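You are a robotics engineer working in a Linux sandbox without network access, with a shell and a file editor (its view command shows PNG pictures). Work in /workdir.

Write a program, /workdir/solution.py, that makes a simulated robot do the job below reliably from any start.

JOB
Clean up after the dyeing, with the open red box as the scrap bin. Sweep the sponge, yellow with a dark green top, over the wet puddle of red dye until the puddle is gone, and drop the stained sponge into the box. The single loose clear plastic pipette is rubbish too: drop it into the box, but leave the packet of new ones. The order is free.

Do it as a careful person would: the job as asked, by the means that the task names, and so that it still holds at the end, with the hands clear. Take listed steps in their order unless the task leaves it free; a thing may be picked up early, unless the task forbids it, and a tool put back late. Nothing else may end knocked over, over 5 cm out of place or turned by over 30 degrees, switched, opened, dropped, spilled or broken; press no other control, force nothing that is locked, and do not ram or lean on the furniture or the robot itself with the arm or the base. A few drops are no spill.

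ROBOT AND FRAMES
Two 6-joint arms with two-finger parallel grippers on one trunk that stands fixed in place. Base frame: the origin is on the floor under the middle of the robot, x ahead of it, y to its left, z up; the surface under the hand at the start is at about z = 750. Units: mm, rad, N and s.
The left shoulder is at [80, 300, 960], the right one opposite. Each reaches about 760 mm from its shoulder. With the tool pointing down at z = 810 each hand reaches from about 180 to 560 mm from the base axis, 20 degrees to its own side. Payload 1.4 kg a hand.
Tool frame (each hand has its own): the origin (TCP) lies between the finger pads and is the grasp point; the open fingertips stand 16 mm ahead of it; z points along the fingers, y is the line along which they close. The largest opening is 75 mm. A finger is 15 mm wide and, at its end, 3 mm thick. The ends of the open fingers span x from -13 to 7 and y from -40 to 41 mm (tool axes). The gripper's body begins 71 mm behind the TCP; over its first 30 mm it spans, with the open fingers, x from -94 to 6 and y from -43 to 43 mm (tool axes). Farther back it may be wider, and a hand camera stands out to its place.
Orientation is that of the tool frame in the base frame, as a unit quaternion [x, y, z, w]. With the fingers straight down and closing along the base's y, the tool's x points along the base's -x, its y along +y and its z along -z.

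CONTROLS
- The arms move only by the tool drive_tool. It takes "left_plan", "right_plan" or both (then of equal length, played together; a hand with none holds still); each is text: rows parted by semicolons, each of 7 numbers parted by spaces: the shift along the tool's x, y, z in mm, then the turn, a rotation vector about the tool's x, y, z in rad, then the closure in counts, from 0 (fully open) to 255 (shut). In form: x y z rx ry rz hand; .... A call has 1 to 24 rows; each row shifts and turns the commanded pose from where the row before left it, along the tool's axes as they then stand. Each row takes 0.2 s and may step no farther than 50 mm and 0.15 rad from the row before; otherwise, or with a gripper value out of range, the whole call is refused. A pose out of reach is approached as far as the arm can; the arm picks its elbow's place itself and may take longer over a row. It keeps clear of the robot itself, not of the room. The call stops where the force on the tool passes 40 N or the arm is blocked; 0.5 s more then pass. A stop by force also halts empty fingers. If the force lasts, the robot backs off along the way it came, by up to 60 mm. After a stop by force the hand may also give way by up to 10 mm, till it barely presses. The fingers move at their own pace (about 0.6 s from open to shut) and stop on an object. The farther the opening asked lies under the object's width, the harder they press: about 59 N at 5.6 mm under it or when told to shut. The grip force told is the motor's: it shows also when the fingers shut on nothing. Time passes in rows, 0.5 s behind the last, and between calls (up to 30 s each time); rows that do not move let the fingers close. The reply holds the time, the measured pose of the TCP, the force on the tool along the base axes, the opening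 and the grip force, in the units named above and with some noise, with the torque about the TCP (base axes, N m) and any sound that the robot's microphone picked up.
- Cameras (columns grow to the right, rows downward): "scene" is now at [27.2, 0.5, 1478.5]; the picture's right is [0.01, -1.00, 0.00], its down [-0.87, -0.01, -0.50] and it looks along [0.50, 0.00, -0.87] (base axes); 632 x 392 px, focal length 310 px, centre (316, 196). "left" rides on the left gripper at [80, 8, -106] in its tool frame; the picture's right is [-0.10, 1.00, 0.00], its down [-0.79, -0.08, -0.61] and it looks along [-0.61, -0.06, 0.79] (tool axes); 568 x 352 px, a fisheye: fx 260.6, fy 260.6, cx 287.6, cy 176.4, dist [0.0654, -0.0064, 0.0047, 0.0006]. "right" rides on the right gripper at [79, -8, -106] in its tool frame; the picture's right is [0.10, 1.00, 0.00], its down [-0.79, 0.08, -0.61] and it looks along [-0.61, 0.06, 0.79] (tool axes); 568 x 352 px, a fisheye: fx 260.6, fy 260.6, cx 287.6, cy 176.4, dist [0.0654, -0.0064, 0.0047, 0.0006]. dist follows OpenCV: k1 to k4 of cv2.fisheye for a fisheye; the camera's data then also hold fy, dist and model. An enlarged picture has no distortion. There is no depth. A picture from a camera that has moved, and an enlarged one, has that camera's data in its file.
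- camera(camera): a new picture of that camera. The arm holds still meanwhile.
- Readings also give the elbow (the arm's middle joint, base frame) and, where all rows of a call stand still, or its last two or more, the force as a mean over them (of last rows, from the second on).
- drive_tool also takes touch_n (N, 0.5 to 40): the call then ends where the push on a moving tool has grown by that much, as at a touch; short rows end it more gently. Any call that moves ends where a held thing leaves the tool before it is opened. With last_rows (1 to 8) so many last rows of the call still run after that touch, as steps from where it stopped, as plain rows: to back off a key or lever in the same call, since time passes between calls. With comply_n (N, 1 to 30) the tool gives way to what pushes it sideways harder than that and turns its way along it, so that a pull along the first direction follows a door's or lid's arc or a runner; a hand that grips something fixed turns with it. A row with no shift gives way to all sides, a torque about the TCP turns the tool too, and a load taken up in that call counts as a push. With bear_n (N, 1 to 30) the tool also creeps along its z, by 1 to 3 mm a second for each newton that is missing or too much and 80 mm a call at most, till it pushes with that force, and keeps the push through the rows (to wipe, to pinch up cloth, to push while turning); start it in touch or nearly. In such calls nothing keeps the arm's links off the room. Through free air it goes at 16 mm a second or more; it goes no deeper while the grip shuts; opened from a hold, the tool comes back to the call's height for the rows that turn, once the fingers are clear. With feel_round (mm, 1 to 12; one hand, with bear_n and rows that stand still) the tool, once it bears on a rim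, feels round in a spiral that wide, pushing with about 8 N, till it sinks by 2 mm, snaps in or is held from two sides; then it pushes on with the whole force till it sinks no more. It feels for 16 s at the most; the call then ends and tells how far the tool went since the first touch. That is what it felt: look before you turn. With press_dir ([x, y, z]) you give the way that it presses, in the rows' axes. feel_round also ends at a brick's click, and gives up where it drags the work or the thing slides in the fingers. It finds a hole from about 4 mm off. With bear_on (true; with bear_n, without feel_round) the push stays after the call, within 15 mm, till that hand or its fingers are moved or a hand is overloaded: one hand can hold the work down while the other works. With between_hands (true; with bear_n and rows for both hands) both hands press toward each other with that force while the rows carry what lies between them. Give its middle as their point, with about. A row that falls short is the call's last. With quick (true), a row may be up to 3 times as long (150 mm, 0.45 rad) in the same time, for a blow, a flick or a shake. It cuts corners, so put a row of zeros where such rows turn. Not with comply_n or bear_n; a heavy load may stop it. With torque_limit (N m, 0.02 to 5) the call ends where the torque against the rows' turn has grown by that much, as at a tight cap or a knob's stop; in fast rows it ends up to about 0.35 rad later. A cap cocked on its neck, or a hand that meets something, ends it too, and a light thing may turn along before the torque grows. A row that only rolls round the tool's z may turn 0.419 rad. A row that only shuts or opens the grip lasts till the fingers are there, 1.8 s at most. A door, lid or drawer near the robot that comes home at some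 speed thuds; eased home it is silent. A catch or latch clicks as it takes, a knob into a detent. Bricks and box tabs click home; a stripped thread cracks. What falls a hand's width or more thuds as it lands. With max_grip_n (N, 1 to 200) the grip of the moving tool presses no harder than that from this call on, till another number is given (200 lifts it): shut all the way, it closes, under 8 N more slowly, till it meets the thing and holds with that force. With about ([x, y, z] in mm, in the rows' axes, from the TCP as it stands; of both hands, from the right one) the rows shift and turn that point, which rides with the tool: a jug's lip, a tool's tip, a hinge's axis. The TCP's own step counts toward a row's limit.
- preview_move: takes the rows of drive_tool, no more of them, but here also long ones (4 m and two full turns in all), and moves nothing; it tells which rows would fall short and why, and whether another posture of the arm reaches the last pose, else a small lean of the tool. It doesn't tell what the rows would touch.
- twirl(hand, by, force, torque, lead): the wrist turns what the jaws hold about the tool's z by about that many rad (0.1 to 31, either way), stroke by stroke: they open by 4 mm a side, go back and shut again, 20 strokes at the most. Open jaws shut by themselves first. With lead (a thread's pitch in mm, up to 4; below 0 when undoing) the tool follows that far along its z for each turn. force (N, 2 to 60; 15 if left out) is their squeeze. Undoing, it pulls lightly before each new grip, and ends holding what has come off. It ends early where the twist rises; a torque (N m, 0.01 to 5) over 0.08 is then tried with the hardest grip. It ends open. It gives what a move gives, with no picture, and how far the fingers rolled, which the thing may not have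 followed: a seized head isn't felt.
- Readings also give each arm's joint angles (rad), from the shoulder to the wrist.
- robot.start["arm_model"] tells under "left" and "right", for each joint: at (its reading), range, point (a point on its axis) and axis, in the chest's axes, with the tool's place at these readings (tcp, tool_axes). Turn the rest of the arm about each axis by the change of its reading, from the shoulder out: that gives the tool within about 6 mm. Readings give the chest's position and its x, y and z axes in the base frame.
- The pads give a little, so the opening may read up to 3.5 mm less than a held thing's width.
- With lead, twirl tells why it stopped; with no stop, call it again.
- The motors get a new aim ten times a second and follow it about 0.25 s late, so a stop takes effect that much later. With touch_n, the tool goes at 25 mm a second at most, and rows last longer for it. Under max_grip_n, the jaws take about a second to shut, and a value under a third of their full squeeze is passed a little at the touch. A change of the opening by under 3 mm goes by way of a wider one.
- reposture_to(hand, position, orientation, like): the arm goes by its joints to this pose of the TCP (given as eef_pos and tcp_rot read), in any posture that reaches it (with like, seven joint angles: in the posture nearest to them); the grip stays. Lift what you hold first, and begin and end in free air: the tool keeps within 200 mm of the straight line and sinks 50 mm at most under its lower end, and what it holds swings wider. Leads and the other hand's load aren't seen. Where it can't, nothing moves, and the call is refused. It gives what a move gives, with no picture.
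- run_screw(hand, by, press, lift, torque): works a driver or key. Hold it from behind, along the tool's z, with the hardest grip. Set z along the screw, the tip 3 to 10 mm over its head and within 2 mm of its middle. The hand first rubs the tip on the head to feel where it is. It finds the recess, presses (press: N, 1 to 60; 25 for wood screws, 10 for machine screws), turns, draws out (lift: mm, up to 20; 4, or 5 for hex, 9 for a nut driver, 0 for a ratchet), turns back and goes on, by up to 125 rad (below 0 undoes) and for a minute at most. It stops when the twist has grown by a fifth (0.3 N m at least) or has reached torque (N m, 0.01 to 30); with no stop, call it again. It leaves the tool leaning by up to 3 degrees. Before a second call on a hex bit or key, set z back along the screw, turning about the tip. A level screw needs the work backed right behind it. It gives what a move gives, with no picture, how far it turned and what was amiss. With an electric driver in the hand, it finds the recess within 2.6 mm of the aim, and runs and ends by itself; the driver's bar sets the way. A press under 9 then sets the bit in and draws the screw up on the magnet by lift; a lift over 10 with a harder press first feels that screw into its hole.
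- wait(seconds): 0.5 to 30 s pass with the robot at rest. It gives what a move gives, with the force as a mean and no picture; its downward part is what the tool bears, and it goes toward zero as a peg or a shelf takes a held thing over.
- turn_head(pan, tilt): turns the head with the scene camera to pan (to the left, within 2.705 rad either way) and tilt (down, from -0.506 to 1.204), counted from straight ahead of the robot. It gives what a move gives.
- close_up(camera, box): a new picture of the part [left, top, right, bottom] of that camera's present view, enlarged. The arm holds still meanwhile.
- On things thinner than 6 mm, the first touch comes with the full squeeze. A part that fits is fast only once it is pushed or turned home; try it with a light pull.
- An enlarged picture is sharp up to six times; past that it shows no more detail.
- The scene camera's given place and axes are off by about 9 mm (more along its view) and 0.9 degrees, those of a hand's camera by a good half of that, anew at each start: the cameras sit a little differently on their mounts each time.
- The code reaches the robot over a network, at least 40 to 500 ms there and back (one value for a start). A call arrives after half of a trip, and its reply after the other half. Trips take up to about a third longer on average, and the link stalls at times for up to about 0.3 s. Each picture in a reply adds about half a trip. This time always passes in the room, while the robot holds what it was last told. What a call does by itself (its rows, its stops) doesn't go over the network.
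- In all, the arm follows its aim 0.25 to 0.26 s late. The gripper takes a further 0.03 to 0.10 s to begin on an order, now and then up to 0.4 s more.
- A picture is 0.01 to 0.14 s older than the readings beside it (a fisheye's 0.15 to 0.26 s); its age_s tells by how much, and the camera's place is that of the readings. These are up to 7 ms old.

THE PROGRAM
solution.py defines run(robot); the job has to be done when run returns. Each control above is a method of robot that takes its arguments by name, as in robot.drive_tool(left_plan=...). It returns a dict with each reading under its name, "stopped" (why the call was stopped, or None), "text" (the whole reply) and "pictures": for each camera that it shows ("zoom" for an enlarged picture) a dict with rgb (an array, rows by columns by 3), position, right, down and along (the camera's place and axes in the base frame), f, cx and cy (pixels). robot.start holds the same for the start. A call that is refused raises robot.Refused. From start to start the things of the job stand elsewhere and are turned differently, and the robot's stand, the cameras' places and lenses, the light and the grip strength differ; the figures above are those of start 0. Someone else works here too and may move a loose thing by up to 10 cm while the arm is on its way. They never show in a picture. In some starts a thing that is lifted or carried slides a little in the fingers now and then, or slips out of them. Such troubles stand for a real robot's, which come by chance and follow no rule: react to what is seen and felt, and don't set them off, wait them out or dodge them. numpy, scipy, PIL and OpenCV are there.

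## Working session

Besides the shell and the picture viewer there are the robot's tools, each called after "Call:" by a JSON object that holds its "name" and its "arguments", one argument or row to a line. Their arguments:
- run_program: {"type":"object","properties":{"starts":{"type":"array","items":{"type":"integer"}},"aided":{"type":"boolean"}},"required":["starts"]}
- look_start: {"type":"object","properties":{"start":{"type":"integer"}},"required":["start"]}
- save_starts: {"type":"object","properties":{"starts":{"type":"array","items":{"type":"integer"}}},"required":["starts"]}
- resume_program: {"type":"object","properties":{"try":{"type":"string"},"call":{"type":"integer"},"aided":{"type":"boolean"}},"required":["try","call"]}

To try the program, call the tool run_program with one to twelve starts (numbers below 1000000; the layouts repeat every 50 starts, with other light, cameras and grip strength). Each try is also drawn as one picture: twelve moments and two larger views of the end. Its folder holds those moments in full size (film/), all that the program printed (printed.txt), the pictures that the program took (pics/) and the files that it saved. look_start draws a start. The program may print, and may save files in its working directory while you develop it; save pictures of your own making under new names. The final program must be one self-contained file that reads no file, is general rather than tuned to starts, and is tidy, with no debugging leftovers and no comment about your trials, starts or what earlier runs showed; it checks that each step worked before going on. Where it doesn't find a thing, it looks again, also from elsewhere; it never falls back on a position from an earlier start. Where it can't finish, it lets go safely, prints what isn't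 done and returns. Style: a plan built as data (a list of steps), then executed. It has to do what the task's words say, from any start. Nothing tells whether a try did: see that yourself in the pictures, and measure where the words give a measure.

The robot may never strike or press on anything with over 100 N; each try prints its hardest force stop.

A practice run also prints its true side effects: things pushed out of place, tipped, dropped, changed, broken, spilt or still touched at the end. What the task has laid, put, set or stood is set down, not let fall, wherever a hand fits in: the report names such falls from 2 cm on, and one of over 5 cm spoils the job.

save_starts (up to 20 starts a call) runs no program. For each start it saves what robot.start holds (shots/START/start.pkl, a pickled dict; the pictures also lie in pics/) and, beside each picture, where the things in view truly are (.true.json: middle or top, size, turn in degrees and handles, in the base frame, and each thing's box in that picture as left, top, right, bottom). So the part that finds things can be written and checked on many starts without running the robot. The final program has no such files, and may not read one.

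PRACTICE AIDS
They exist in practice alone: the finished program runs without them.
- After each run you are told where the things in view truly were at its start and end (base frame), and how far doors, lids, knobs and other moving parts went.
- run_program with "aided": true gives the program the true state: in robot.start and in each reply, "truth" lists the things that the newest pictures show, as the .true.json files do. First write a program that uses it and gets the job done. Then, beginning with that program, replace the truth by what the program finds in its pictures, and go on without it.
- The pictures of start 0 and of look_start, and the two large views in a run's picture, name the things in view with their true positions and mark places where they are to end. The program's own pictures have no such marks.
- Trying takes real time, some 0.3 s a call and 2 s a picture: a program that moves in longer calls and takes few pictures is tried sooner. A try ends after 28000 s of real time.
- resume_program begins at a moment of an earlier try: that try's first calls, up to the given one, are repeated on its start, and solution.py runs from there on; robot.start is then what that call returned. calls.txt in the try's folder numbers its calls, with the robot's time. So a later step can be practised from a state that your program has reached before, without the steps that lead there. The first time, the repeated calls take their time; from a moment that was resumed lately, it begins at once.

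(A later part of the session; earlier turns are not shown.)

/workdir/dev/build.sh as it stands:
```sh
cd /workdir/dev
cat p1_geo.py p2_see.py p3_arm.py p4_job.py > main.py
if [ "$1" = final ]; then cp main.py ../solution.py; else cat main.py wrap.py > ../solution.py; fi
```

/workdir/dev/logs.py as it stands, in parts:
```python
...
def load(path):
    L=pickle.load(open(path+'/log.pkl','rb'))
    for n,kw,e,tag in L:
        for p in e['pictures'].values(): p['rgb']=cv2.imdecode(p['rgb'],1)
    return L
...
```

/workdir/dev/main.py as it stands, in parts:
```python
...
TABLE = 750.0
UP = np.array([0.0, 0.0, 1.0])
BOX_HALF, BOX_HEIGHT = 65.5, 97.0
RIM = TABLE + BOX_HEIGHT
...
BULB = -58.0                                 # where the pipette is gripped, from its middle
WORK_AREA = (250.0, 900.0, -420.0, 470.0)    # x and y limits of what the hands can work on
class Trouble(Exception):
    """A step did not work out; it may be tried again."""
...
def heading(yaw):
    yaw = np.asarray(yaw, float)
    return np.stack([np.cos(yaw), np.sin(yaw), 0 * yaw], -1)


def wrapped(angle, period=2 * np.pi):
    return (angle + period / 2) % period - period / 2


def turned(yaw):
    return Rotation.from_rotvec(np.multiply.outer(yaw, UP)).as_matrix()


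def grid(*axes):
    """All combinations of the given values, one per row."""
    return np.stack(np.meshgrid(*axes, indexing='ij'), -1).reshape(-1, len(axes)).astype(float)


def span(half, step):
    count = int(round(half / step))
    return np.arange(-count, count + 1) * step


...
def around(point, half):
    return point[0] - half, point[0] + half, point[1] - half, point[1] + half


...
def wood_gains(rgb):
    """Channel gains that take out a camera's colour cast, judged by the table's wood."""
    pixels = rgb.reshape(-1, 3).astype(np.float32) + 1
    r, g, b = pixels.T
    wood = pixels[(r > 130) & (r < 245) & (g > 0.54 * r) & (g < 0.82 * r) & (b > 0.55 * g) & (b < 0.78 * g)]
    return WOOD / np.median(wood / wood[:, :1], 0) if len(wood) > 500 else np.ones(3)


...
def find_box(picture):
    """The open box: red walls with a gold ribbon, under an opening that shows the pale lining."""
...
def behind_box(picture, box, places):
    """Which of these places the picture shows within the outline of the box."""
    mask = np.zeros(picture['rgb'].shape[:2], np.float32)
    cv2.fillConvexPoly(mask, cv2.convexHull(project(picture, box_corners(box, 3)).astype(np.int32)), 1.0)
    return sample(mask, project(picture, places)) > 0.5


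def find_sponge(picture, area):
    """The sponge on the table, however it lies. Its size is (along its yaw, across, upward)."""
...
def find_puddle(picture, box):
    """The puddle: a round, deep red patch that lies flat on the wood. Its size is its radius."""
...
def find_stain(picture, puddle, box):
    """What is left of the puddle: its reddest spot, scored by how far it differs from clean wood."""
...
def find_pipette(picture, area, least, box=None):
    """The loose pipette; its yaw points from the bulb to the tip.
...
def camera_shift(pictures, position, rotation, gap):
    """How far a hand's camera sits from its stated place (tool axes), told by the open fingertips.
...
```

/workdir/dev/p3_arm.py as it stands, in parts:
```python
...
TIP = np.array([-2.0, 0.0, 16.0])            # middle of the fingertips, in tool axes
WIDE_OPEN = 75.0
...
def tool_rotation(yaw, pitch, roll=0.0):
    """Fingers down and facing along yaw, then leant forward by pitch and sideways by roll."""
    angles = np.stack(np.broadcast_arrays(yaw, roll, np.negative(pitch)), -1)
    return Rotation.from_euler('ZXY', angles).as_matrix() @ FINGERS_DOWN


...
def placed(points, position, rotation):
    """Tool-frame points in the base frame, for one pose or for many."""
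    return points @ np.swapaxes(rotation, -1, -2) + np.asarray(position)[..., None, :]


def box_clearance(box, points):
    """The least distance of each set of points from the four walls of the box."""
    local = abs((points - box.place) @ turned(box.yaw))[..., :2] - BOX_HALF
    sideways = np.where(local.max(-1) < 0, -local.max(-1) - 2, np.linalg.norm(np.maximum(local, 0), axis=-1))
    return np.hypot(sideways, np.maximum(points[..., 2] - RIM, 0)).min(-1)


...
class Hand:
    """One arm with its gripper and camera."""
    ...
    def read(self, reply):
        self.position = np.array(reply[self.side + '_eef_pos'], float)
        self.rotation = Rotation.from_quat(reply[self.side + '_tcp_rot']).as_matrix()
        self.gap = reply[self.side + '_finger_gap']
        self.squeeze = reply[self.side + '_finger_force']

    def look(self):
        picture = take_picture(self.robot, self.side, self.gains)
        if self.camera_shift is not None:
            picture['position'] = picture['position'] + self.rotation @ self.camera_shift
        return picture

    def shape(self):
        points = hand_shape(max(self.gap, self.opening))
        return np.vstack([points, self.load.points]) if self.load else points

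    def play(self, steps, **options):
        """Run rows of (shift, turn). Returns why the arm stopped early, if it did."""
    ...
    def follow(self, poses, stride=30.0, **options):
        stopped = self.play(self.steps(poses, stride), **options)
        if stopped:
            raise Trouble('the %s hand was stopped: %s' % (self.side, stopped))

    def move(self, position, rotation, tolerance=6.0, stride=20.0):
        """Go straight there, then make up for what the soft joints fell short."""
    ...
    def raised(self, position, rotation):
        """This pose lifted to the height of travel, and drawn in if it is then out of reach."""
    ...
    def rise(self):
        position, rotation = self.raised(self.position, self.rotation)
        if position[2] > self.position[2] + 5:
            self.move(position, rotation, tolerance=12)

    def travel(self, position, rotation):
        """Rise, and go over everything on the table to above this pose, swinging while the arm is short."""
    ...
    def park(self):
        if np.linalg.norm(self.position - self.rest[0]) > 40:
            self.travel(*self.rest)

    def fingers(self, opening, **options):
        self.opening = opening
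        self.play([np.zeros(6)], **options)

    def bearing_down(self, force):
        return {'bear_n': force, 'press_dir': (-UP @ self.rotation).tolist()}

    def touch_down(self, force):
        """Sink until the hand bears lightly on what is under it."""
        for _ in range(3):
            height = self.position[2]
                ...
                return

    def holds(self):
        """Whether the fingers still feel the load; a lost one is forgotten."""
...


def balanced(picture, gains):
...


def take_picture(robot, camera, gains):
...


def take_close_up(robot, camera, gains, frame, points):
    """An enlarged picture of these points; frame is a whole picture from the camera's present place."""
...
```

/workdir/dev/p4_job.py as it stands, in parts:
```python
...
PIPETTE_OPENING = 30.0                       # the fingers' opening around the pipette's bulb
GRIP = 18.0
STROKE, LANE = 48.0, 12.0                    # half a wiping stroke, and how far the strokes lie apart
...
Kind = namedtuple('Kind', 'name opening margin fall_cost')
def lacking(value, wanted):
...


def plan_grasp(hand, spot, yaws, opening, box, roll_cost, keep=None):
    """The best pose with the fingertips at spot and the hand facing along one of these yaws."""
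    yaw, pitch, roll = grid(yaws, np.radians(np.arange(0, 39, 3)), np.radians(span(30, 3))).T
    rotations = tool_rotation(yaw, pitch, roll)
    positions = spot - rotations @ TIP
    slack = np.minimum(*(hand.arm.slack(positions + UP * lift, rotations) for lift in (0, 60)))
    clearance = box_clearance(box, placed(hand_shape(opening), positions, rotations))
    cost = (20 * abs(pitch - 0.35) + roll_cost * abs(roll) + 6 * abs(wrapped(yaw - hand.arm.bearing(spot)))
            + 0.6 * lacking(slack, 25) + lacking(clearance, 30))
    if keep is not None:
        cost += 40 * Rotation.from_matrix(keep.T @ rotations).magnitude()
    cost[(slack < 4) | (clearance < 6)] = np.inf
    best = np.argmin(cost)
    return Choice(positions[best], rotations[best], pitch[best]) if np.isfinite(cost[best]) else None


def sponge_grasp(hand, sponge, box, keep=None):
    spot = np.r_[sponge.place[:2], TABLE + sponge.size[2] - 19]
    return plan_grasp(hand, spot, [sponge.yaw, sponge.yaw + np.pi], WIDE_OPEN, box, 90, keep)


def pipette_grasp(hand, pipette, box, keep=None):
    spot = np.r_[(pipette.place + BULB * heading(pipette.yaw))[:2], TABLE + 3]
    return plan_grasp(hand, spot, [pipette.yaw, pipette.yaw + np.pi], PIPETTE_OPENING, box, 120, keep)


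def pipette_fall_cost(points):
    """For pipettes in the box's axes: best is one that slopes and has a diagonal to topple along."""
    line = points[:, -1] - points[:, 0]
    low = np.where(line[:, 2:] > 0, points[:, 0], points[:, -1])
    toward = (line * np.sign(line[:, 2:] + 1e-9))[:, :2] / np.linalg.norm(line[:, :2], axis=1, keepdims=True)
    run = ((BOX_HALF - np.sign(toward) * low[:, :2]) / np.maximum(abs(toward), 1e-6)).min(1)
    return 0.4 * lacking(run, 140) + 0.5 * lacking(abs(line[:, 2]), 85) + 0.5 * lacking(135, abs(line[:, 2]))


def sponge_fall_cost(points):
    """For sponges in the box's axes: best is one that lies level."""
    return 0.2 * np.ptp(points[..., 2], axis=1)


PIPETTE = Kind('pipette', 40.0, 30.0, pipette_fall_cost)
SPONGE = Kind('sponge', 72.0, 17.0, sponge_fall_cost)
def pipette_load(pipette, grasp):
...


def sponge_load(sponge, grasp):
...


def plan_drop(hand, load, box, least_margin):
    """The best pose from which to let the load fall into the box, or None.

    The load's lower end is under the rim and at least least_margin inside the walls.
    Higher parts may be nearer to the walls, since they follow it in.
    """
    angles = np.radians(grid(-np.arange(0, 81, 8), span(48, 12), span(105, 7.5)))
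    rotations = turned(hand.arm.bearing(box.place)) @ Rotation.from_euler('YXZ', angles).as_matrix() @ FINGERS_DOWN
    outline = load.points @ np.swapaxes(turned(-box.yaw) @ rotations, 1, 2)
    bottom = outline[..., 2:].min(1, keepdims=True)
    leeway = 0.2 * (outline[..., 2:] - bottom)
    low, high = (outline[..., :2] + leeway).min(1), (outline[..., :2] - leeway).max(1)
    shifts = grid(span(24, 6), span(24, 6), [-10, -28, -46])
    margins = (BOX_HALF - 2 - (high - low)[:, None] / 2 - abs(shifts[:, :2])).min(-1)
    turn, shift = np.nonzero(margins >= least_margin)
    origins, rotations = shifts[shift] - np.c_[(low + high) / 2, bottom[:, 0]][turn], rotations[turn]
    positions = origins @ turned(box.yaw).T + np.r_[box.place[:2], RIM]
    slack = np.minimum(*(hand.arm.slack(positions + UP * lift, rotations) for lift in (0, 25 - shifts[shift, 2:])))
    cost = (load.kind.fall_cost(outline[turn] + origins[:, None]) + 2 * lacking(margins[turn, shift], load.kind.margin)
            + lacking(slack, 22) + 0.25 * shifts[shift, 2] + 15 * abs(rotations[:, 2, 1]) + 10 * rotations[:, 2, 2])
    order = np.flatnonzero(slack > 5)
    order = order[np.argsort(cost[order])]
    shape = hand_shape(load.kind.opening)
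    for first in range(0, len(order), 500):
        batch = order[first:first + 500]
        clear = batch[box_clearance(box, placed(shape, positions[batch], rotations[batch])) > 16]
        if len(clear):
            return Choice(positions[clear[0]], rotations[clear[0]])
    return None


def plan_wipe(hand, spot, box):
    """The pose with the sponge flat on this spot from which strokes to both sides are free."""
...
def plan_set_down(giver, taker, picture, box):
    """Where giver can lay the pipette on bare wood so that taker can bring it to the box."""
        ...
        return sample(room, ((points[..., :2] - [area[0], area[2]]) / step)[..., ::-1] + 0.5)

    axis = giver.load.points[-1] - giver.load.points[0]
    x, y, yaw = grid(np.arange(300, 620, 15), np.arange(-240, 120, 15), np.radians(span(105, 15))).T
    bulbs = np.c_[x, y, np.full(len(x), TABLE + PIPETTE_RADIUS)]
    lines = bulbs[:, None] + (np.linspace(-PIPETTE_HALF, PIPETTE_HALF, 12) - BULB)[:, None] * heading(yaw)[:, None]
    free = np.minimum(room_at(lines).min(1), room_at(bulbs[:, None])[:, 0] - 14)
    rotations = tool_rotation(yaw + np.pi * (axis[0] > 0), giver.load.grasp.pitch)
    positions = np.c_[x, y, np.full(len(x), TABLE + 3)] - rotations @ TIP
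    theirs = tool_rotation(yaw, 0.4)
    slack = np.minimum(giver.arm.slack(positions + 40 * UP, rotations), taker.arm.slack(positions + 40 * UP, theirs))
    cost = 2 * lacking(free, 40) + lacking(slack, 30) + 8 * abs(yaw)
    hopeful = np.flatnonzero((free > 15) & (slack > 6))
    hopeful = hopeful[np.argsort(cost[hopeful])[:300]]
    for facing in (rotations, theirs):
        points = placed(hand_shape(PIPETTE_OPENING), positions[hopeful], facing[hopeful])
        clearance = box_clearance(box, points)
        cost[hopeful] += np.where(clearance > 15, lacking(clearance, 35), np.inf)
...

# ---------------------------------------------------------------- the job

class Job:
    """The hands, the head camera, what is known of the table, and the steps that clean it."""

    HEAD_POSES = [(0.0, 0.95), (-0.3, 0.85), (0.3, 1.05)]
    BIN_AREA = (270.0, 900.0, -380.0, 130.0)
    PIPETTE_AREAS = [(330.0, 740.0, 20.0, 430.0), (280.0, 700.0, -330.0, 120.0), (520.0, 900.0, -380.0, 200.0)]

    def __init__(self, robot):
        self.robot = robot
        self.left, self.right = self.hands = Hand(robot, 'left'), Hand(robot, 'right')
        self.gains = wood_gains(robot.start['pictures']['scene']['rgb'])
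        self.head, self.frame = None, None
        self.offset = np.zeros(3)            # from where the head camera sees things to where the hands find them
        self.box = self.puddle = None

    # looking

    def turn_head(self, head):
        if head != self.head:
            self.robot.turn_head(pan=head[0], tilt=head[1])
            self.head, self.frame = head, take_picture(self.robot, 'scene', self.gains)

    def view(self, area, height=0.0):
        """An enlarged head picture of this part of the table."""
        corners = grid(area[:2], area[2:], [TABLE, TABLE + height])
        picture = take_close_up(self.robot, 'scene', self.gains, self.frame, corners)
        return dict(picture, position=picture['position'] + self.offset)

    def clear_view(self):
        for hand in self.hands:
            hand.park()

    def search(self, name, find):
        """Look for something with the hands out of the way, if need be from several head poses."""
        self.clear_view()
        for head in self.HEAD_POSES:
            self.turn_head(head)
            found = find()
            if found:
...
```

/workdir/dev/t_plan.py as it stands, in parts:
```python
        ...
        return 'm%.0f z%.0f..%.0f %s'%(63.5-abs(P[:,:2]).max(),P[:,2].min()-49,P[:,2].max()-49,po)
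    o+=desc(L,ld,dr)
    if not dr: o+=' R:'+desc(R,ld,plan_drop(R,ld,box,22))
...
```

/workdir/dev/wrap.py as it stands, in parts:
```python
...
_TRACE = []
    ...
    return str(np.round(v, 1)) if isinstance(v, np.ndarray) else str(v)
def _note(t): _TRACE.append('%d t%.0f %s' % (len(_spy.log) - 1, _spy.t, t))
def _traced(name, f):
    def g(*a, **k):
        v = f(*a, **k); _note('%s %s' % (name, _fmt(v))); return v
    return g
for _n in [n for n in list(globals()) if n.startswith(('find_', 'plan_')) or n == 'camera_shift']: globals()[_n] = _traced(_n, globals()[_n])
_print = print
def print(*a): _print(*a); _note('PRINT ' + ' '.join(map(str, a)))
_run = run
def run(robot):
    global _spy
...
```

```bash
cd /workdir/dev; sed -i 's/span(48, 12), span(105, 7.5))/span(60, 10), span(112, 8))/' p4_job.py; python - <<'E'
s=open('p4_job.py').read()
s=s.replace("def plan_grasp(hand, spot, yaws, opening, box, roll_cost, keep=None):","def plan_grasp(hand, spot, yaws, opening, box, best_pitch, keep=None):")
s=s.replace("20 * abs(pitch - 0.35) + roll_cost * abs(roll)","20 * abs(pitch - best_pitch) + 100 * abs(roll)")
s=s.replace("WIDE_OPEN, box, 90, keep","WIDE_OPEN, box, 0.35, keep").replace("PIPETTE_OPENING, box, 120, keep","PIPETTE_OPENING, box, 0.1, keep")
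open('p4_job.py','w').write(s)
E
sh build.sh; sed -i "s/o+=desc(L,ld,dr)/o+='p%.0f '%np.degrees(g.pitch)+desc(L,ld,dr)/" t_plan.py; python t_plan.py | cut -d'|' -f1
```

```text
0 L669 R565 p6 [ 55 -44 74]>[-35 36 -28] [ 45  35 -106] 
1 L716 R609 p6 [ 21  5 -10]>[-48 -44 124] [64 12 1] 
2 L712 R532 p6 [ -2 -21 -10]>[-49 48 124] [64 12 1] 
3 L715 R590 p6 [ 11  9 -10]>[-50 -48 124] [64 0 0] 
4 L647 R543 p6 [ 53 -52 74]>[-33 32 -28] [ 45  35 -106] 
5 L694 R608 p6 [ -9 27 -10]>[ 57 -51 111] [56 12 1] 
6 L610 R555 p6 [-53 51 59]>[ 32 -30 -46] [ 36 -34 105] 
7 L704 R594 p6 [-20 -2 -10]>[ 47 -49 125] [63 26 19] 
8 L734 R649 p6 [-29  0 -10]>[ 56 -12 123] [64 0 8] 
9 L812 R710 p12 NONE R:[-55 57 70]>[ 39 -41 -10] [ 56 -11 112] 
10 L676 R527 p6 [ 16 19 -10]>[-52 -55 111] [56 0 0] 
11 L690 R615 p6 [-17 19 -10]>[ 53 -55 111] [56 0 0] 
12 L847 R680 p15 NONE R:[52 57 61]>[-19 -36 -46] [ 53 -36 107] 
13 L750 R720 p9 NONE R:[ 12 31 -10]>[ 30 -57 120] [63 24 2] 
14 L687 R659 p6 [-55 55 96]>[ 22 -33 -10] [ 55  61 -101] 
15 L627 R555 p6 [ 45 -52 73]>[-33 16 -46] [ 32 -46 101] 
16 L764 R675 p6 NONE R:[-52 52 96]>[ 31 -30 -10] [ 55 -61 101] 
17 L683 R626 p6 [-17 -21 -10]>[ 54 46 115] [55 25 20] 
18 L676 R669 p6 [-18 17 -10]>[ 54 -53 112] [ 56 -12 -10] 
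19 L814 R633 p6 NONE R:[ 56 -57 73]>[ 4 33 -46] [ 33  46 -102] 
20 L564 R570 p6 [-42 43 73]>[ 30 -32 -46] [ 31 -47 99] 
21 L806 R660 p6 NONE R:[ 14 -24 -10]>[-51 48 115] [55 25 12] 
22 L790 R734 p9 NONE R:[-11  9 -10]>[ 49 -59 119] [64 0 0] 
23 L638 R564 p6 [-55 -56 59]>[ 22 35 -46] [ 37 -34 106] 
24 L724 R617 p6 [ 0 -27 -10]>[-18 54 124] [ 64 -13 -10] 
25 L676 R575 p6 [-57 57 71]>[ 34  2 -46] [ 44 -60 97] 
26 L703 R642 p6 [ 56 -57 70]>[-24 38 -28] [ 54  35 -108] 
27 L662 R551 p6 [ 52 -53 74]>[-32 33 -28] [ 45 -35 106] 
28 L702 R606 p6 [ 14 -21 -10]>[-51 57 111] [56 0 0] 
29 L760 R653 p6 NONE R:[57 54 69]>[-10 -31 -46] [ 42 -47 103] 
30 L820 R646 p15 NONE R:[51 54 57]>[-30 -34 -46] [ 39  23 -109] 
31 L754 R645 p6 [ -6 -11 -10]>[ 11 51 134] [72 0 0] 
32 L747 R674 p6 [ 12 27 -10]>[-10 -54 124] [64 0 0] 
33 L571 R481 p6 [-54 -54 51]>[ 34 35 -46] [ 28 -34 96] 
34 L781 R668 p12 NONE R:[ -9 11 -10]>[ 58 -60 115] [64 0 0] 
35 L784 R679 p6 NONE R:[-21 -8 -10]>[ 57 57 111] [56 -1 0] 
1.6443300247192383
```

```bash
cd /workdir/dev; python - <<'E'
s=open('p4_job.py').read()
a=s.index('def pipette_fall_cost'); b=s.index('def sponge_fall_cost')
s=s[:a]+'''def pipette_fall_cost(points):
    """For pipettes in the box's axes: best is one that goes in bulb first and has a diagonal to topple along."""
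    line = points[:, -1] - points[:, 0]
    toward = line[:, :2] / np.linalg.norm(line[:, :2], axis=1, keepdims=True)
    run = ((BOX_HALF - np.sign(toward) * points[:, 0, :2]) / np.maximum(abs(toward), 1e-6)).min(1)
    return 0.5 * (lacking(run, 140) + lacking(line[:, 2], 100) + lacking(140, line[:, 2]))


'''+s[b:]
s=s.replace("span(60, 10), span(112, 8))","span(36, 9), span(63, 9))").replace("-np.arange(0, 81, 8)","-np.arange(0, 81, 5)")
s=s.replace("[-10, -28, -46]","[12, 0, -12, -26, -40]").replace("span(24, 6), span(24, 6)","span(30, 6), span(30, 6)")
s=s.replace('''        clear = batch[box_clearance(box, placed(shape, positions[batch], rotations[batch])) > 16]
''','''        points = placed(shape, positions[batch], rotations[batch])
        beside = (abs((points - box.place) @ turned(box.yaw))[..., :2] > BOX_HALF).any(-1)
        clear = batch[(box_clearance(box, points) > 16) & ~(beside & (points[..., 2] < RIM - 15)).any(1)]
''')
s=s.replace("The load's lower end is under the rim and at least least_margin inside the walls.","The load's lower end is at the rim or under it, and at least least_margin inside the walls.")
s=s.replace("Kind('pipette', 40.0, 30.0,","Kind('pipette', 40.0, 28.0,")
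open('p4_job.py','w').write(s)
E
sh build.sh; python t_plan.py
```

```text
0 L669 R565 p6 [30 36 0]>[-50 -56 101] [45 11 11] | p21 m14 z-26..20 [30 0 0]
1 L716 R609 p6 [34 32 0]>[-34 -44 120] [55 11 11] | p21 m14 z-26..34 [40 0 0]
2 L712 R532 p6 [ 32 -31  0]>[-44 42 118] [55 0 9] | p21 m16 z-26..12 [25 0 0]
3 L715 R590 p6 [32 36 0]>[-44 -36 119] [55 0 0] | p21 m12 z-26..27 [35 0 0]
4 L647 R543 p6 [32 34 0]>[-52 -54 101] [45 11 11] | p21 m15 z-26..12 [25 0 0]
5 L694 R608 p6 [-20 35  0]>[ 44 -46 119] [55 0 0] | p0 m13 z-40..45 [40 0 0]
6 L610 R555 p6 [26 35 0]>[-38 -47 119] [55 0 0] | p21 m13 z-26..23 [ 30 -10 -20]
7 L704 R594 p6 [-34 23  0]>[ 46 -46 117] [55 12 20] | p21 m14 z-26..30 [35 10 11]
8 L734 R649 p6 [-35 35 12]>[ 36 -24 140] [ 60 -12 -11] | p21 m9 z-26..47 [ 50 -11 -11]
9 L812 R710 p12 NONE R:[32 33 0]>[-42 -55 108] [55 0 0] | p21 m7 z0..86 [65 0 0]
10 L676 R527 p6 [32 35 0]>[-52 -55 99] [45 0 0] | p0 m13 z-40..29 [ 25 -10 -19]
11 L690 R615 p6 [-34 36  0]>[ 44 -46 110] [50 0 0] | p21 m12 z-26..34 [40 0 0]
12 L847 R680 p15 NONE R:[ 32 -32 12]>[-54 42 122] [ 52 -34 -24] | p21 m11 z-26..51 [55 0 0]
13 L750 R720 p9 [34 35 12]>[-35 -36 135] [ 60 -12 -1] | p21 m14 z0..88 [65 1 0]
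14 L687 R659 p6 [-34 35 12]>[ 44 -45 123] [ 49 -23 -31] | p21 m7 z-26..51 [55 0 0]
15 L627 R555 p6 [-35 -35  0]>[ 35 36 122] [ 53 -24 -13] | p21 m12 z-26..22 [ 24 -19 -39]
16 L764 R675 p6 [41 40 12]>[-43 -5 138] [60 1 -8] | p21 m13 z-26..51 [55 0 0]
17 L683 R626 p6 [-35 -32  0]>[ 45 43 114] [49 23 22] | p21 m11 z-26..41 [45 10 10]
18 L676 R669 p6 [-35 34  0]>[ 46 -44 111] [ 50 -11 -11] | p21 m7 z-26..51 [55 0 0]
19 L814 R633 p6 NONE R:[35 34 0]>[-45 -44 111] [41 33 26] | p21 m13 z-26..41 [ 45 -11 -11]
20 L564 R570 p6 [34 32 0]>[-54 -52 101] [ 45 -12 -12] | p21 m15 z-26..31 [ 29 -20 -31]
21 L806 R660 p6 NONE R:[ 34 -36  0]>[-34 37 122] [54 23 13] | p21 m9 z-26..47 [ 50 -10 -10]
22 L790 R734 p9 NONE R:[-34 35 12]>[ 35 -36 135] [60 12 2] | p21 m11 z0..100 [70 0 0]
23 L638 R564 p6 [-31 35  0]>[ 51 -55 101] [ 45 -11 -11] | p21 m12 z-26..32 [ 30 -10 -20]
24 L724 R617 p6 [ 33 -33 12]>[-34 35 138] [60 0 9] | p21 m12 z-26..34 [40 0 0]
25 L676 R575 p6 [-25 35 12]>[ 38 -36 139] [52 34 24] | p21 m13 z-26..23 [30 10 20]
26 L703 R642 p6 [28 35 0]>[-40 -46 117] [55 12 20] | p21 m8 z-26..46 [50 1 1]
27 L662 R551 p6 [-34 -32  0]>[ 54 52 101] [ 45 -11 -11] | p21 m14 z-26..15 [ 25 -10 -20]
28 L702 R606 p6 [ 21 -34  0]>[-45 46 119] [55 0 0] | p21 m14 z-26..34 [40 0 0]
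29 L760 R653 p6 [ 39 -39 12]>[-40 16 137] [60 11 19] | p21 m8 z-26..46 [50 0 0]
30 L820 R646 p15 NONE R:[-30 35  0]>[ 50 -55 102] [55 0 0] | p21 m8 z-26..51 [ 49 -21 -21]
31 L754 R645 p6 [-35 -36 12]>[ 35 37 133] [ 60  0 -18] | p21 m11 z-26..48 [ 49 -21 -21]
32 L747 R674 p6 [35 36 12]>[-35 -37 133] [ 60  0 -18] | p21 m7 z-26..54 [ 55 -10 -10]
33 L571 R481 p6 [-29 37  0]>[ 49 -57 101] [ 45 -12 -12] | p21 m16 z-26..14 [ 15 -9 -28]
34 L781 R668 p12 NONE R:[-33 36  0]>[ 52 -55 97] [50 0 0] | p21 m7 z-26..51 [55 0 0]
35 L784 R679 p6 NONE R:[-34 -33  0]>[ 46 33 119] [55 0 0] | p21 m6 z-26..54 [ 55 -10 -10]
2.4560184478759766
```

```bash
cd /workdir/dev; python - <<'E'
s=open('p4_job.py').read()
a=s.index('# ---------------------------------------------------------------- the job')
s=s[:a]+'''# ---------------------------------------------------------------- the job

class Job:
    """The hands, the head camera, what is known of the table, and the steps that clean it."""

    HEAD_POSES = [(0.0, 0.95), (-0.3, 0.85), (0.3, 1.05)]
    BIN_AREA = (270.0, 900.0, -380.0, 130.0)
    PIPETTE_AREAS = [(300.0, 760.0, 0.0, 460.0), (270.0, 730.0, -340.0, 160.0), (500.0, 900.0, -380.0, 220.0)]

    def __init__(self, robot):
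        self.robot = robot
        self.left, self.right = self.hands = Hand(robot, 'left'), Hand(robot, 'right')
        self.gains = wood_gains(robot.start['pictures']['scene']['rgb'])
        self.head, self.frame = None, None
        self.offset = np.zeros(3)            # from where the head camera sees things to where the hands find them
        self.box = self.puddle = None
        self.sponge_used = False

    # looking

    def turn_head(self, head):
        if head != self.head:
            self.robot.turn_head(pan=head[0], tilt=head[1])
            self.head, self.frame = head, take_picture(self.robot, 'scene', self.gains)

    def view(self, area, height=0.0):
        """An enlarged head picture of this part of the table."""
        corners = grid(area[:2], area[2:], [TABLE, TABLE + height])
        picture = take_close_up(self.robot, 'scene', self.gains, self.frame, corners)
        return dict(picture, position=picture['position'] + self.offset)

    def clear_view(self):
        for hand in self.hands:
            hand.park()

    def search(self, name, find):
        """Look for something with the hands out of the way, if need be from several head poses."""
        self.clear_view()
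        for head in self.HEAD_POSES:
            self.turn_head(head)
            found = find()
            if found:
                return found
        raise Trouble('the %s is not to be seen' % name)

    def learn_offset(self, seen, found):
        """Trim the head camera by where a hand found a thing; a large difference is a moved thing."""
        shift = (found.place - seen.place) * [1, 1, 0]
        if np.linalg.norm(self.offset + shift) < 34 and abs(wrapped(found.yaw - seen.yaw, np.pi)) < 0.2:
            self.offset = self.offset + shift
            self.box = self.box._replace(place=self.box.place + shift)

    def locate_box(self):
        self.box = self.search('box', lambda: find_box(self.view(self.BIN_AREA)))

    def box_is_in_place(self):
        """Look at the box again past the arms."""
        seen = find_box(self.view(around(self.box.place, 190), BOX_HEIGHT))
        return bool(seen and np.linalg.norm(seen.place - self.box.place) < 10
                    and abs(wrapped(seen.yaw - self.box.yaw, np.pi / 2)) < 0.15)

    def loose_sponge(self):
        for area in (self.BIN_AREA, WORK_AREA):
            picture = self.view(area)
            sponge = find_sponge(picture, WORK_AREA)
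            if sponge and not behind_box(picture, self.box, sponge.place[None, None]).all():
                return sponge
        return None

    def loose_pipette(self):
        for area in self.PIPETTE_AREAS:
            rough = find_pipette(self.view(area), area, 0.5, self.box)
            if rough:
                near = around(rough.place, 105)
                pipette = find_pipette(self.view(near), near, 0.62, self.box)
                if pipette:
                    return pipette
        return None

    # handling

    def holder(self, kind):
        return next((hand for hand in self.hands if hand.holds() and hand.load.kind is kind), None)

    def lift(self, hand, load, gaps):
        """Shut the fingers on a thing and raise it."""
        opening = hand.opening
        hand.fingers(0.0, max_grip_n=GRIP)
        if not gaps[0] < hand.gap < gaps[1]:
            gap = hand.gap
            hand.fingers(opening)
            raise Trouble('the fingers shut to %.0f mm, not on the %s' % (gap, load.kind.name))
        hand.load = load
        hand.rise()
        if not hand.holds():
            raise Trouble('the %s did not come up with the hand' % load.kind.name)

    def pick_sponge(self):
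        hand = self.right
        self.locate_box()
        seen = sponge = self.search('sponge', self.loose_sponge)
        hand.fingers(WIDE_OPEN)
        grasp = None
        for _ in range(5):
            aim, grasp = sponge, sponge_grasp(hand, sponge, self.box, grasp and grasp.rotation)
            if not grasp:
                raise Trouble('the sponge is out of reach')
            hover = grasp.position + 42 * UP
            if np.linalg.norm(hover - hand.position) > 45:
                hand.travel(hover, grasp.rotation)
            hand.move(hover, grasp.rotation, tolerance=3)
            sponge = find_sponge(hand.look(), around(aim.place, 130))
            if not sponge:
                raise Trouble('the sponge is not where it was')
            if np.linalg.norm(sponge.place - aim.place) < 5 and abs(wrapped(sponge.yaw - aim.yaw, np.pi)) < 0.12:
                break
        else:
            raise Trouble('the hand does not come to rest over the sponge')
        hand.move(grasp.position + sponge.place - aim.place, grasp.rotation, tolerance=3, stride=10)
        self.lift(hand, sponge_load(aim, grasp), (10, 68))
        self.learn_offset(seen, sponge)
        return hand

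    def hand_for(self, pipette):
        """The right hand, which is nearer the box, if it gets at the pipette with ease; else any that does."""
        for hand, most_pitch in ((self.right, 0.3), (self.left, 0.3), (self.right, 1), (self.left, 1)):
            grasp = pipette_grasp(hand, pipette, self.box)
            if grasp and grasp.pitch < most_pitch:
                return hand
        raise Trouble('the pipette is out of reach')

    def pick_pipette(self):
        """Pinch the bulb between the fingertips, looking again at each height on the way down."""
        self.locate_box()
        seen = pipette = self.search('pipette', self.loose_pipette)
        hand, grasp, high = self.hand_for(pipette), None, True
        for _ in range(8):
            aim, grasp = pipette, pipette_grasp(hand, pipette, self.box, grasp and grasp.rotation)
            if not grasp:
                raise Trouble('the pipette is out of reach')
            hover = grasp.position + (80 if high else 22) * UP
            if high:
                hand.travel(hover, grasp.rotation)
            hand.fingers(WIDE_OPEN if high else PIPETTE_OPENING)
            hand.move(hover, grasp.rotation, tolerance=2.5, stride=15)
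            pipette = find_pipette(hand.look(), around(aim.place, 190), 0.55, self.box)
            if not pipette:
                raise Trouble('the pipette is not where it was')
            miss = abs((bulb_of(pipette) - hand.tip()) @ turned(aim.yaw))
            askew = abs(wrapped(pipette.yaw - aim.yaw))
            if not high and miss[0] < 6 and miss[1] < 3.5 and askew < 0.1:
                break
            high = miss[:2].max() > 30 or askew > 0.3
        else:
            raise Trouble('the hand does not come to rest over the pipette')
        hand.move(hand.position - 14 * UP, grasp.rotation, tolerance=15, stride=6)
        hand.touch_down(2)
        self.lift(hand, pipette_load(aim, grasp), (7, 15))
        self.learn_offset(seen, pipette)
        return hand

    def set_down(self, hand, place):
        hand.travel(place.position, place.rotation)
        hand.move(place.position + 25 * UP, place.rotation, tolerance=4)
        hand.move(place.position + 8 * UP, place.rotation, tolerance=15, stride=6)
        hand.touch_down(2)
        hand.let_go()

    def hand_over(self, hand):
        """Lay the pipette where the other hand can take it."""
        self.locate_box()
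        other = self.right if hand is self.left else self.left
        place = plan_set_down(hand, other, self.view(self.BIN_AREA), self.box)
        if not place:
            raise Trouble('there is no room to hand the pipette over')
        self.set_down(hand, place)

    def drop_in_box(self, hand, margins):
        """Lower the load into the box and let go. False if this hand cannot get it there."""
        name = hand.load.kind.name
        for _ in range(4):
            drop = next(filter(None, (plan_drop(hand, hand.load, self.box, margin) for margin in margins)), None)
            if not drop:
                return False
            hand.travel(drop.position, drop.rotation)
            hand.move(*hand.raised(drop.position, drop.rotation), tolerance=5)
            if self.box_is_in_place():
                break
            before = self.box
            self.locate_box()
            if np.linalg.norm(self.box.place - before.place) < 4:
                hand.travel(drop.position, drop.rotation)
                hand.move(*hand.raised(drop.position, drop.rotation), tolerance=5)
                break
        else:
            raise Trouble('the box does not stay put')
        hand.move(drop.position, drop.rotation, tolerance=5, stride=10)
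        if not hand.holds():
            raise Trouble('the %s slipped out on the way to the box' % name)
        hand.let_go()
        return True

    def rub(self, hand, spot):
        """Sweep the sponge to and fro over this spot, bearing lightly on the table."""
        flat = plan_wipe(hand, spot, self.box)
        hand.travel(flat.position, flat.rotation)
        hand.move(flat.position + 15 * UP, flat.rotation, tolerance=4)
        hand.touch_down(3)
        self.sponge_used = True
        across = flat.rotation[:, 1]
        along = np.cross(across, UP)
        for lane in (0, LANE, -LANE, 0):
            here = np.r_[flat.position[:2], hand.position[2]]
            ends = [here + lane * along + side * STROKE * across for side in (1, -1, 1, -1, 0)]
            hand.follow([(end, hand.rotation) for end in ends], stride=20, **hand.bearing_down(4))
            if not hand.holds():
                raise Trouble('the sponge slipped out while wiping')
        hand.move(flat.position + 50 * UP, flat.rotation, tolerance=10)

    # steps

    def get_ready(self):
        """Move the hands out of the view, and find out how their cameras sit."""
        self.turn_head(self.HEAD_POSES[0])
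        for hand in self.hands:
            pictures = [balanced(self.robot.start['pictures'][hand.side], hand.gains)]
            hand.park()
            for turn in (0.4, -0.8, 0.0):
                if hand.camera_shift is None:
                    pictures.append(hand.look())
                    hand.camera_shift = camera_shift(pictures, hand.position, hand.rotation, hand.gap)
                if hand.camera_shift is None:
                    hand.move(hand.position, turned(turn) @ hand.rotation)
        self.locate_box()

    def bin_pipette(self):
        """Bring the pipette to the box, by way of the table if the hand that has it cannot reach."""
        for _ in range(2):
            hand = self.holder(PIPETTE) or self.pick_pipette()
            if self.drop_in_box(hand, (22,) if hand is self.left else (22, 14, 8)):
                break
            self.hand_over(hand)
        else:
            raise Trouble('neither hand gets the pipette to the box')
        self.locate_box()
        if self.loose_pipette():
            raise Trouble('the pipette lies outside the box')

    def wipe_puddle(self):
        """Wipe until two looks in a row show clean wood."""
        if not self.puddle:
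            self.puddle = self.search('puddle', lambda: find_puddle(self.view(self.BIN_AREA), self.box))
            self.puddle = self.puddle._replace(place=self.puddle.place - self.offset)
        hand = self.holder(SPONGE) or self.pick_sponge()
        stain = puddle = self.puddle._replace(place=self.puddle.place + self.offset)
        clean = 0
        for _ in range(8):
            if not self.box_is_in_place():
                self.locate_box()
            self.rub(hand, stain.place)
            stain = self.search('wiped spot', lambda: find_stain(self.view(around(puddle.place, 100)), puddle, self.box))
            clean = clean + 1 if stain.score < 0.015 else 0
            if clean == 2:
                return
            if clean:
                stain = puddle
        raise Trouble('some dye is left on the table')

    def bin_sponge(self):
        if not self.sponge_used:
            raise Trouble('the sponge has not been used')
        if not self.drop_in_box(self.holder(SPONGE) or self.pick_sponge(), (12, 6, 0)):
            raise Trouble('the box is out of reach')
        self.locate_box()
        if self.loose_sponge():
            raise Trouble('the sponge lies outside the box')

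    def stand_clear(self):
        """Put back whatever is still held, and move the hands away."""
        for hand in self.hands:
            if hand.holds():
                self.set_down(hand, hand.load.grasp)
        self.clear_view()


Step = namedtuple('Step', 'goal action tries')

PLAN = [
    Step('find the box', Job.get_ready, 2),
    Step('drop the pipette into the box', Job.bin_pipette, 5),
    Step('move the hands clear', Job.stand_clear, 2),
    Step('wipe up the puddle', Job.wipe_puddle, 5),
    Step('drop the sponge into the box', Job.bin_sponge, 5),
    Step('move the hands clear', Job.stand_clear, 2),
]


def carry_out(job, step):
    for _ in range(step.tries):
        try:
            step.action(job)
            return True
        except (Trouble, job.robot.Refused) as trouble:
            print('%s: %s' % (step.goal, trouble))
    return False


def run(robot):
    job = Job(robot)
    for step in PLAN:
        print('%s: %s' % (step.goal, 'done' if carry_out(job, step) else 'NOT DONE'))
'''
s=s.replace('''def pipette_grasp(hand, pipette, box, keep=None):
    spot = np.r_[(pipette.place + BULB * heading(pipette.yaw))[:2], TABLE + 3]
''','''def bulb_of(pipette):
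    return pipette.place + BULB * heading(pipette.yaw)


def pipette_grasp(hand, pipette, box, keep=None):
    spot = np.r_[bulb_of(pipette)[:2], TABLE + 1]
''')
s=s.replace("theirs = tool_rotation(yaw, 0.4)","theirs = tool_rotation(yaw, 0.15)").replace("np.full(len(x), TABLE + 3)] - rotations @ TIP","np.full(len(x), TABLE + 1)] - rotations @ TIP")
open('p4_job.py','w').write(s)
s=open('p3_arm.py').read()
s=s.replace('''    def shape(self):
''','''    def tip(self):
        return self.position + self.rotation @ TIP

    def shape(self):
''')
s=s.replace('''        self.opening = opening
        self.play([np.zeros(6)], **options)
''','''        if opening != self.opening:
            self.opening = opening
            self.play([np.zeros(6)], **options)

    def let_go(self):
        load, self.load = self.load, None
        self.fingers(load.kind.opening)
        self.robot.wait(seconds=1.0)
        self.rise()
''')
open('p3_arm.py','w').write(s)
s=open('wrap.py').read()
s=s.replace('''def _note(t): _TRACE.append('%d t%.0f %s' % (len(_spy.log) - 1, _spy.t, t))''','''def _note(t): _TRACE.append('%d t%.0f %s' % (len(_spy.log) - 1, _spy.t, t))
_lg = Hand.let_go
def _let_go(h):
    _note('LET GO %s at %s gap %.1f planned pts %s' % (h.load.kind.name, h.position.round(0), h.gap, placed(h.load.points, h.position, h.rotation).mean(0).round(0)))
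    if 'truth' in _spy.start:
        r = _spy.camera(camera=h.side); r2 = _spy.camera(camera='scene')
        T = {t['name']: t for t in r['truth'] + r2['truth']}
        _note('   truth ' + ' '.join('%s %s' % (n, T[n]['centre']) for n in (h.load.kind.name, 'gift box') if n in T))
    _lg(h)
Hand.let_go = _let_go''')
open('wrap.py','w').write(s)
E
sh build.sh
```

```text
(no output)
```

Call:
{"name": "run_program", "arguments": {
  "starts": [0,9],
  "aided": true
}}

```text
start 0: the program ran to its end; ended at 217 s after 125 calls; force stops 0; side effects: gift box was pushed out of place; picture: runs/008_start0/film.png
truly, at the start (base frame, mm): sponge middle [357.0, 10.0, 766.0]; gift box middle [591.0, -107.0, 798.0], turned 106.0 degrees; pipette middle [494.0, 262.0, 758.0], turned 33.0 degrees; place mat middle [477.0, 299.0, 751.0], turned -90.0 degrees; square glass middle [510.0, 351.0, 780.0], turned -93.0 degrees; wooden wick holder middle [498.0, 285.0, 752.0], turned 38.0 degrees; spice mould middle [425.0, 425.0, 760.0], turned -90.0 degrees; melting pot middle [488.0, 168.0, 773.0], turned -89.0 degrees; paper cup middle [542.0, 439.0, 796.0], turned 108.0 degrees; long candle wick middle [582.0, 334.0, 757.0], turned -85.0 degrees; fragrance bottle cap middle [567.0, 504.0, 806.0], turned -98.0 degrees; fragrance bottle middle [567.0, 504.0, 780.0], turned -98.0 degrees; short candle wick middle [680.0, -305.0, 756.0], turned 6.0 degrees; short candle wick middle [680.0, -280.0, 756.0], turned 3.0 degrees; short candle wick middle [680.0, -254.0, 756.0], turned 0.0 degrees; taper candle middle [713.0, 247.0, 962.0], turned -90.0 degrees
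truly, at the end (base frame, mm): sponge middle [654.0, -68.0, 776.0]; gift box middle [648.0, -76.0, 798.0], turned 115.0 degrees; pipette middle [645.0, -82.0, 761.0], turned -22.0 degrees; spice mould middle [425.0, 426.0, 760.0], turned -91.0 degrees; paper cup middle [542.0, 439.0, 796.0], turned 108.0 degrees; square glass middle [509.0, 351.0, 780.0], turned -93.0 degrees; place mat middle [477.0, 300.0, 751.0], turned -90.0 degrees; fragrance bottle cap middle [567.0, 504.0, 806.0], turned -98.0 degrees; wooden wick holder middle [498.0, 285.0, 752.0], turned 38.0 degrees; fragrance bottle middle [567.0, 504.0, 780.0], turned -98.0 degrees; paper towel middle [421.0, 694.0, 751.0], its own corners [[312.0, 583.0, 754.0], [528.0, 581.0, 753.0], [530.0, 806.0, 757.0], [314.0, 808.0, 754.0]], 100% lying open; paper towel middle [431.0, 705.0, 750.0], its own corners [[371.0, 562.0, 750.0], [577.0, 652.0, 750.0], [491.0, 849.0, 752.0], [285.0, 759.0, 748.0]], 100% lying open; long candle wick middle [582.0, 334.0, 757.0], turned -85.0 degrees; melting pot middle [488.0, 170.0, 773.0], turned -89.0 degrees; candle tin middle [650.0, -480.0, 773.0], turned -90.0 degrees; candle tin middle [645.0, -570.0, 773.0], turned -90.0 degrees
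find the box: done
drop the pipette into the box: done
move the hands clear: done
wipe up the puddle: done
drop the sponge into the box: done
move the hands clear: done

start 9: the program ran to its end; ended at 444 s after 264 calls; force stops 0; side effects: none; picture: runs/008_start9/film.png
truly, at the start (base frame, mm): sponge middle [460.0, -115.0, 766.0]; gift box middle [749.0, -130.0, 798.0], turned 144.0 degrees; pipette middle [594.0, 212.0, 758.0], turned 33.0 degrees; spice mould middle [525.0, 375.0, 760.0], turned -90.0 degrees; place mat middle [577.0, 249.0, 751.0], turned -90.0 degrees; square glass middle [610.0, 301.0, 780.0], turned -93.0 degrees; wooden wick holder middle [598.0, 235.0, 752.0], turned 38.0 degrees; paper cup middle [642.0, 389.0, 796.0], turned 108.0 degrees; melting pot middle [588.0, 118.0, 773.0], turned -89.0 degrees; long candle wick middle [682.0, 284.0, 757.0], turned -85.0 degrees; short candle wick middle [780.0, -304.0, 756.0], turned 0.0 degrees; short candle wick middle [780.0, -330.0, 756.0], turned 3.0 degrees; short candle wick middle [780.0, -355.0, 756.0], turned 6.0 degrees; paper towel middle [521.0, 644.0, 751.0], its own corners [[412.0, 533.0, 754.0], [628.0, 531.0, 753.0], [630.0, 756.0, 757.0], [414.0, 758.0, 754.0]], 100% lying open; paper towel middle [531.0, 655.0, 750.0], its own corners [[471.0, 512.0, 750.0], [677.0, 602.0, 750.0], [591.0, 799.0, 752.0], [385.0, 709.0, 748.0]], 100% lying open; wooden wick holder middle [790.0, -415.0, 751.0], turned -2.0 degrees
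truly, at the end (base frame, mm): sponge middle [784.0, -138.0, 786.0]; gift box middle [749.0, -130.0, 799.0], turned 144.0 degrees; pipette middle [518.0, -33.0, 757.0], turned -14.0 degrees; spice mould middle [525.0, 375.0, 760.0], turned -90.0 degrees; paper towel middle [521.0, 644.0, 751.0], its own corners [[412.0, 533.0, 754.0], [628.0, 531.0, 753.0], [630.0, 756.0, 757.0], [414.0, 758.0, 754.0]], 100% lying open; paper towel middle [531.0, 655.0, 750.0], its own corners [[471.0, 512.0, 750.0], [677.0, 602.0, 750.0], [591.0, 799.0, 752.0], [385.0, 709.0, 748.0]], 100% lying open; paper cup middle [642.0, 388.0, 796.0], turned 108.0 degrees; square glass middle [610.0, 300.0, 780.0], turned -92.0 degrees; place mat middle [577.0, 249.0, 751.0], turned -90.0 degrees; fragrance bottle cap middle [667.0, 453.0, 806.0], turned -98.0 degrees; fragrance bottle middle [667.0, 453.0, 780.0], turned -98.0 degrees; wooden wick holder middle [599.0, 235.0, 752.0], turned 38.0 degrees
find the box: done
drop the pipette into the box: the pipette is not where it was
drop the pipette into the box: the pipette is not where it was
drop the pipette into the box: the pipette is not where it was
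drop the pipette into the box: the pipette is not where it was
drop the pipette into the box: the pipette is not where it was
drop the pipette into the box: NOT DONE
move the hands clear: done
wipe up the puddle: done
drop the sponge into the box: the box is not to be seen
drop the sponge into the box: the box is not to be seen
drop the sponge into the box: the box is not to be seen
drop the sponge into the box: the box is not to be seen
drop the sponge into the box: the box is not to be seen
drop the sponge into the box: NOT DONE
move the hands clear: done
```

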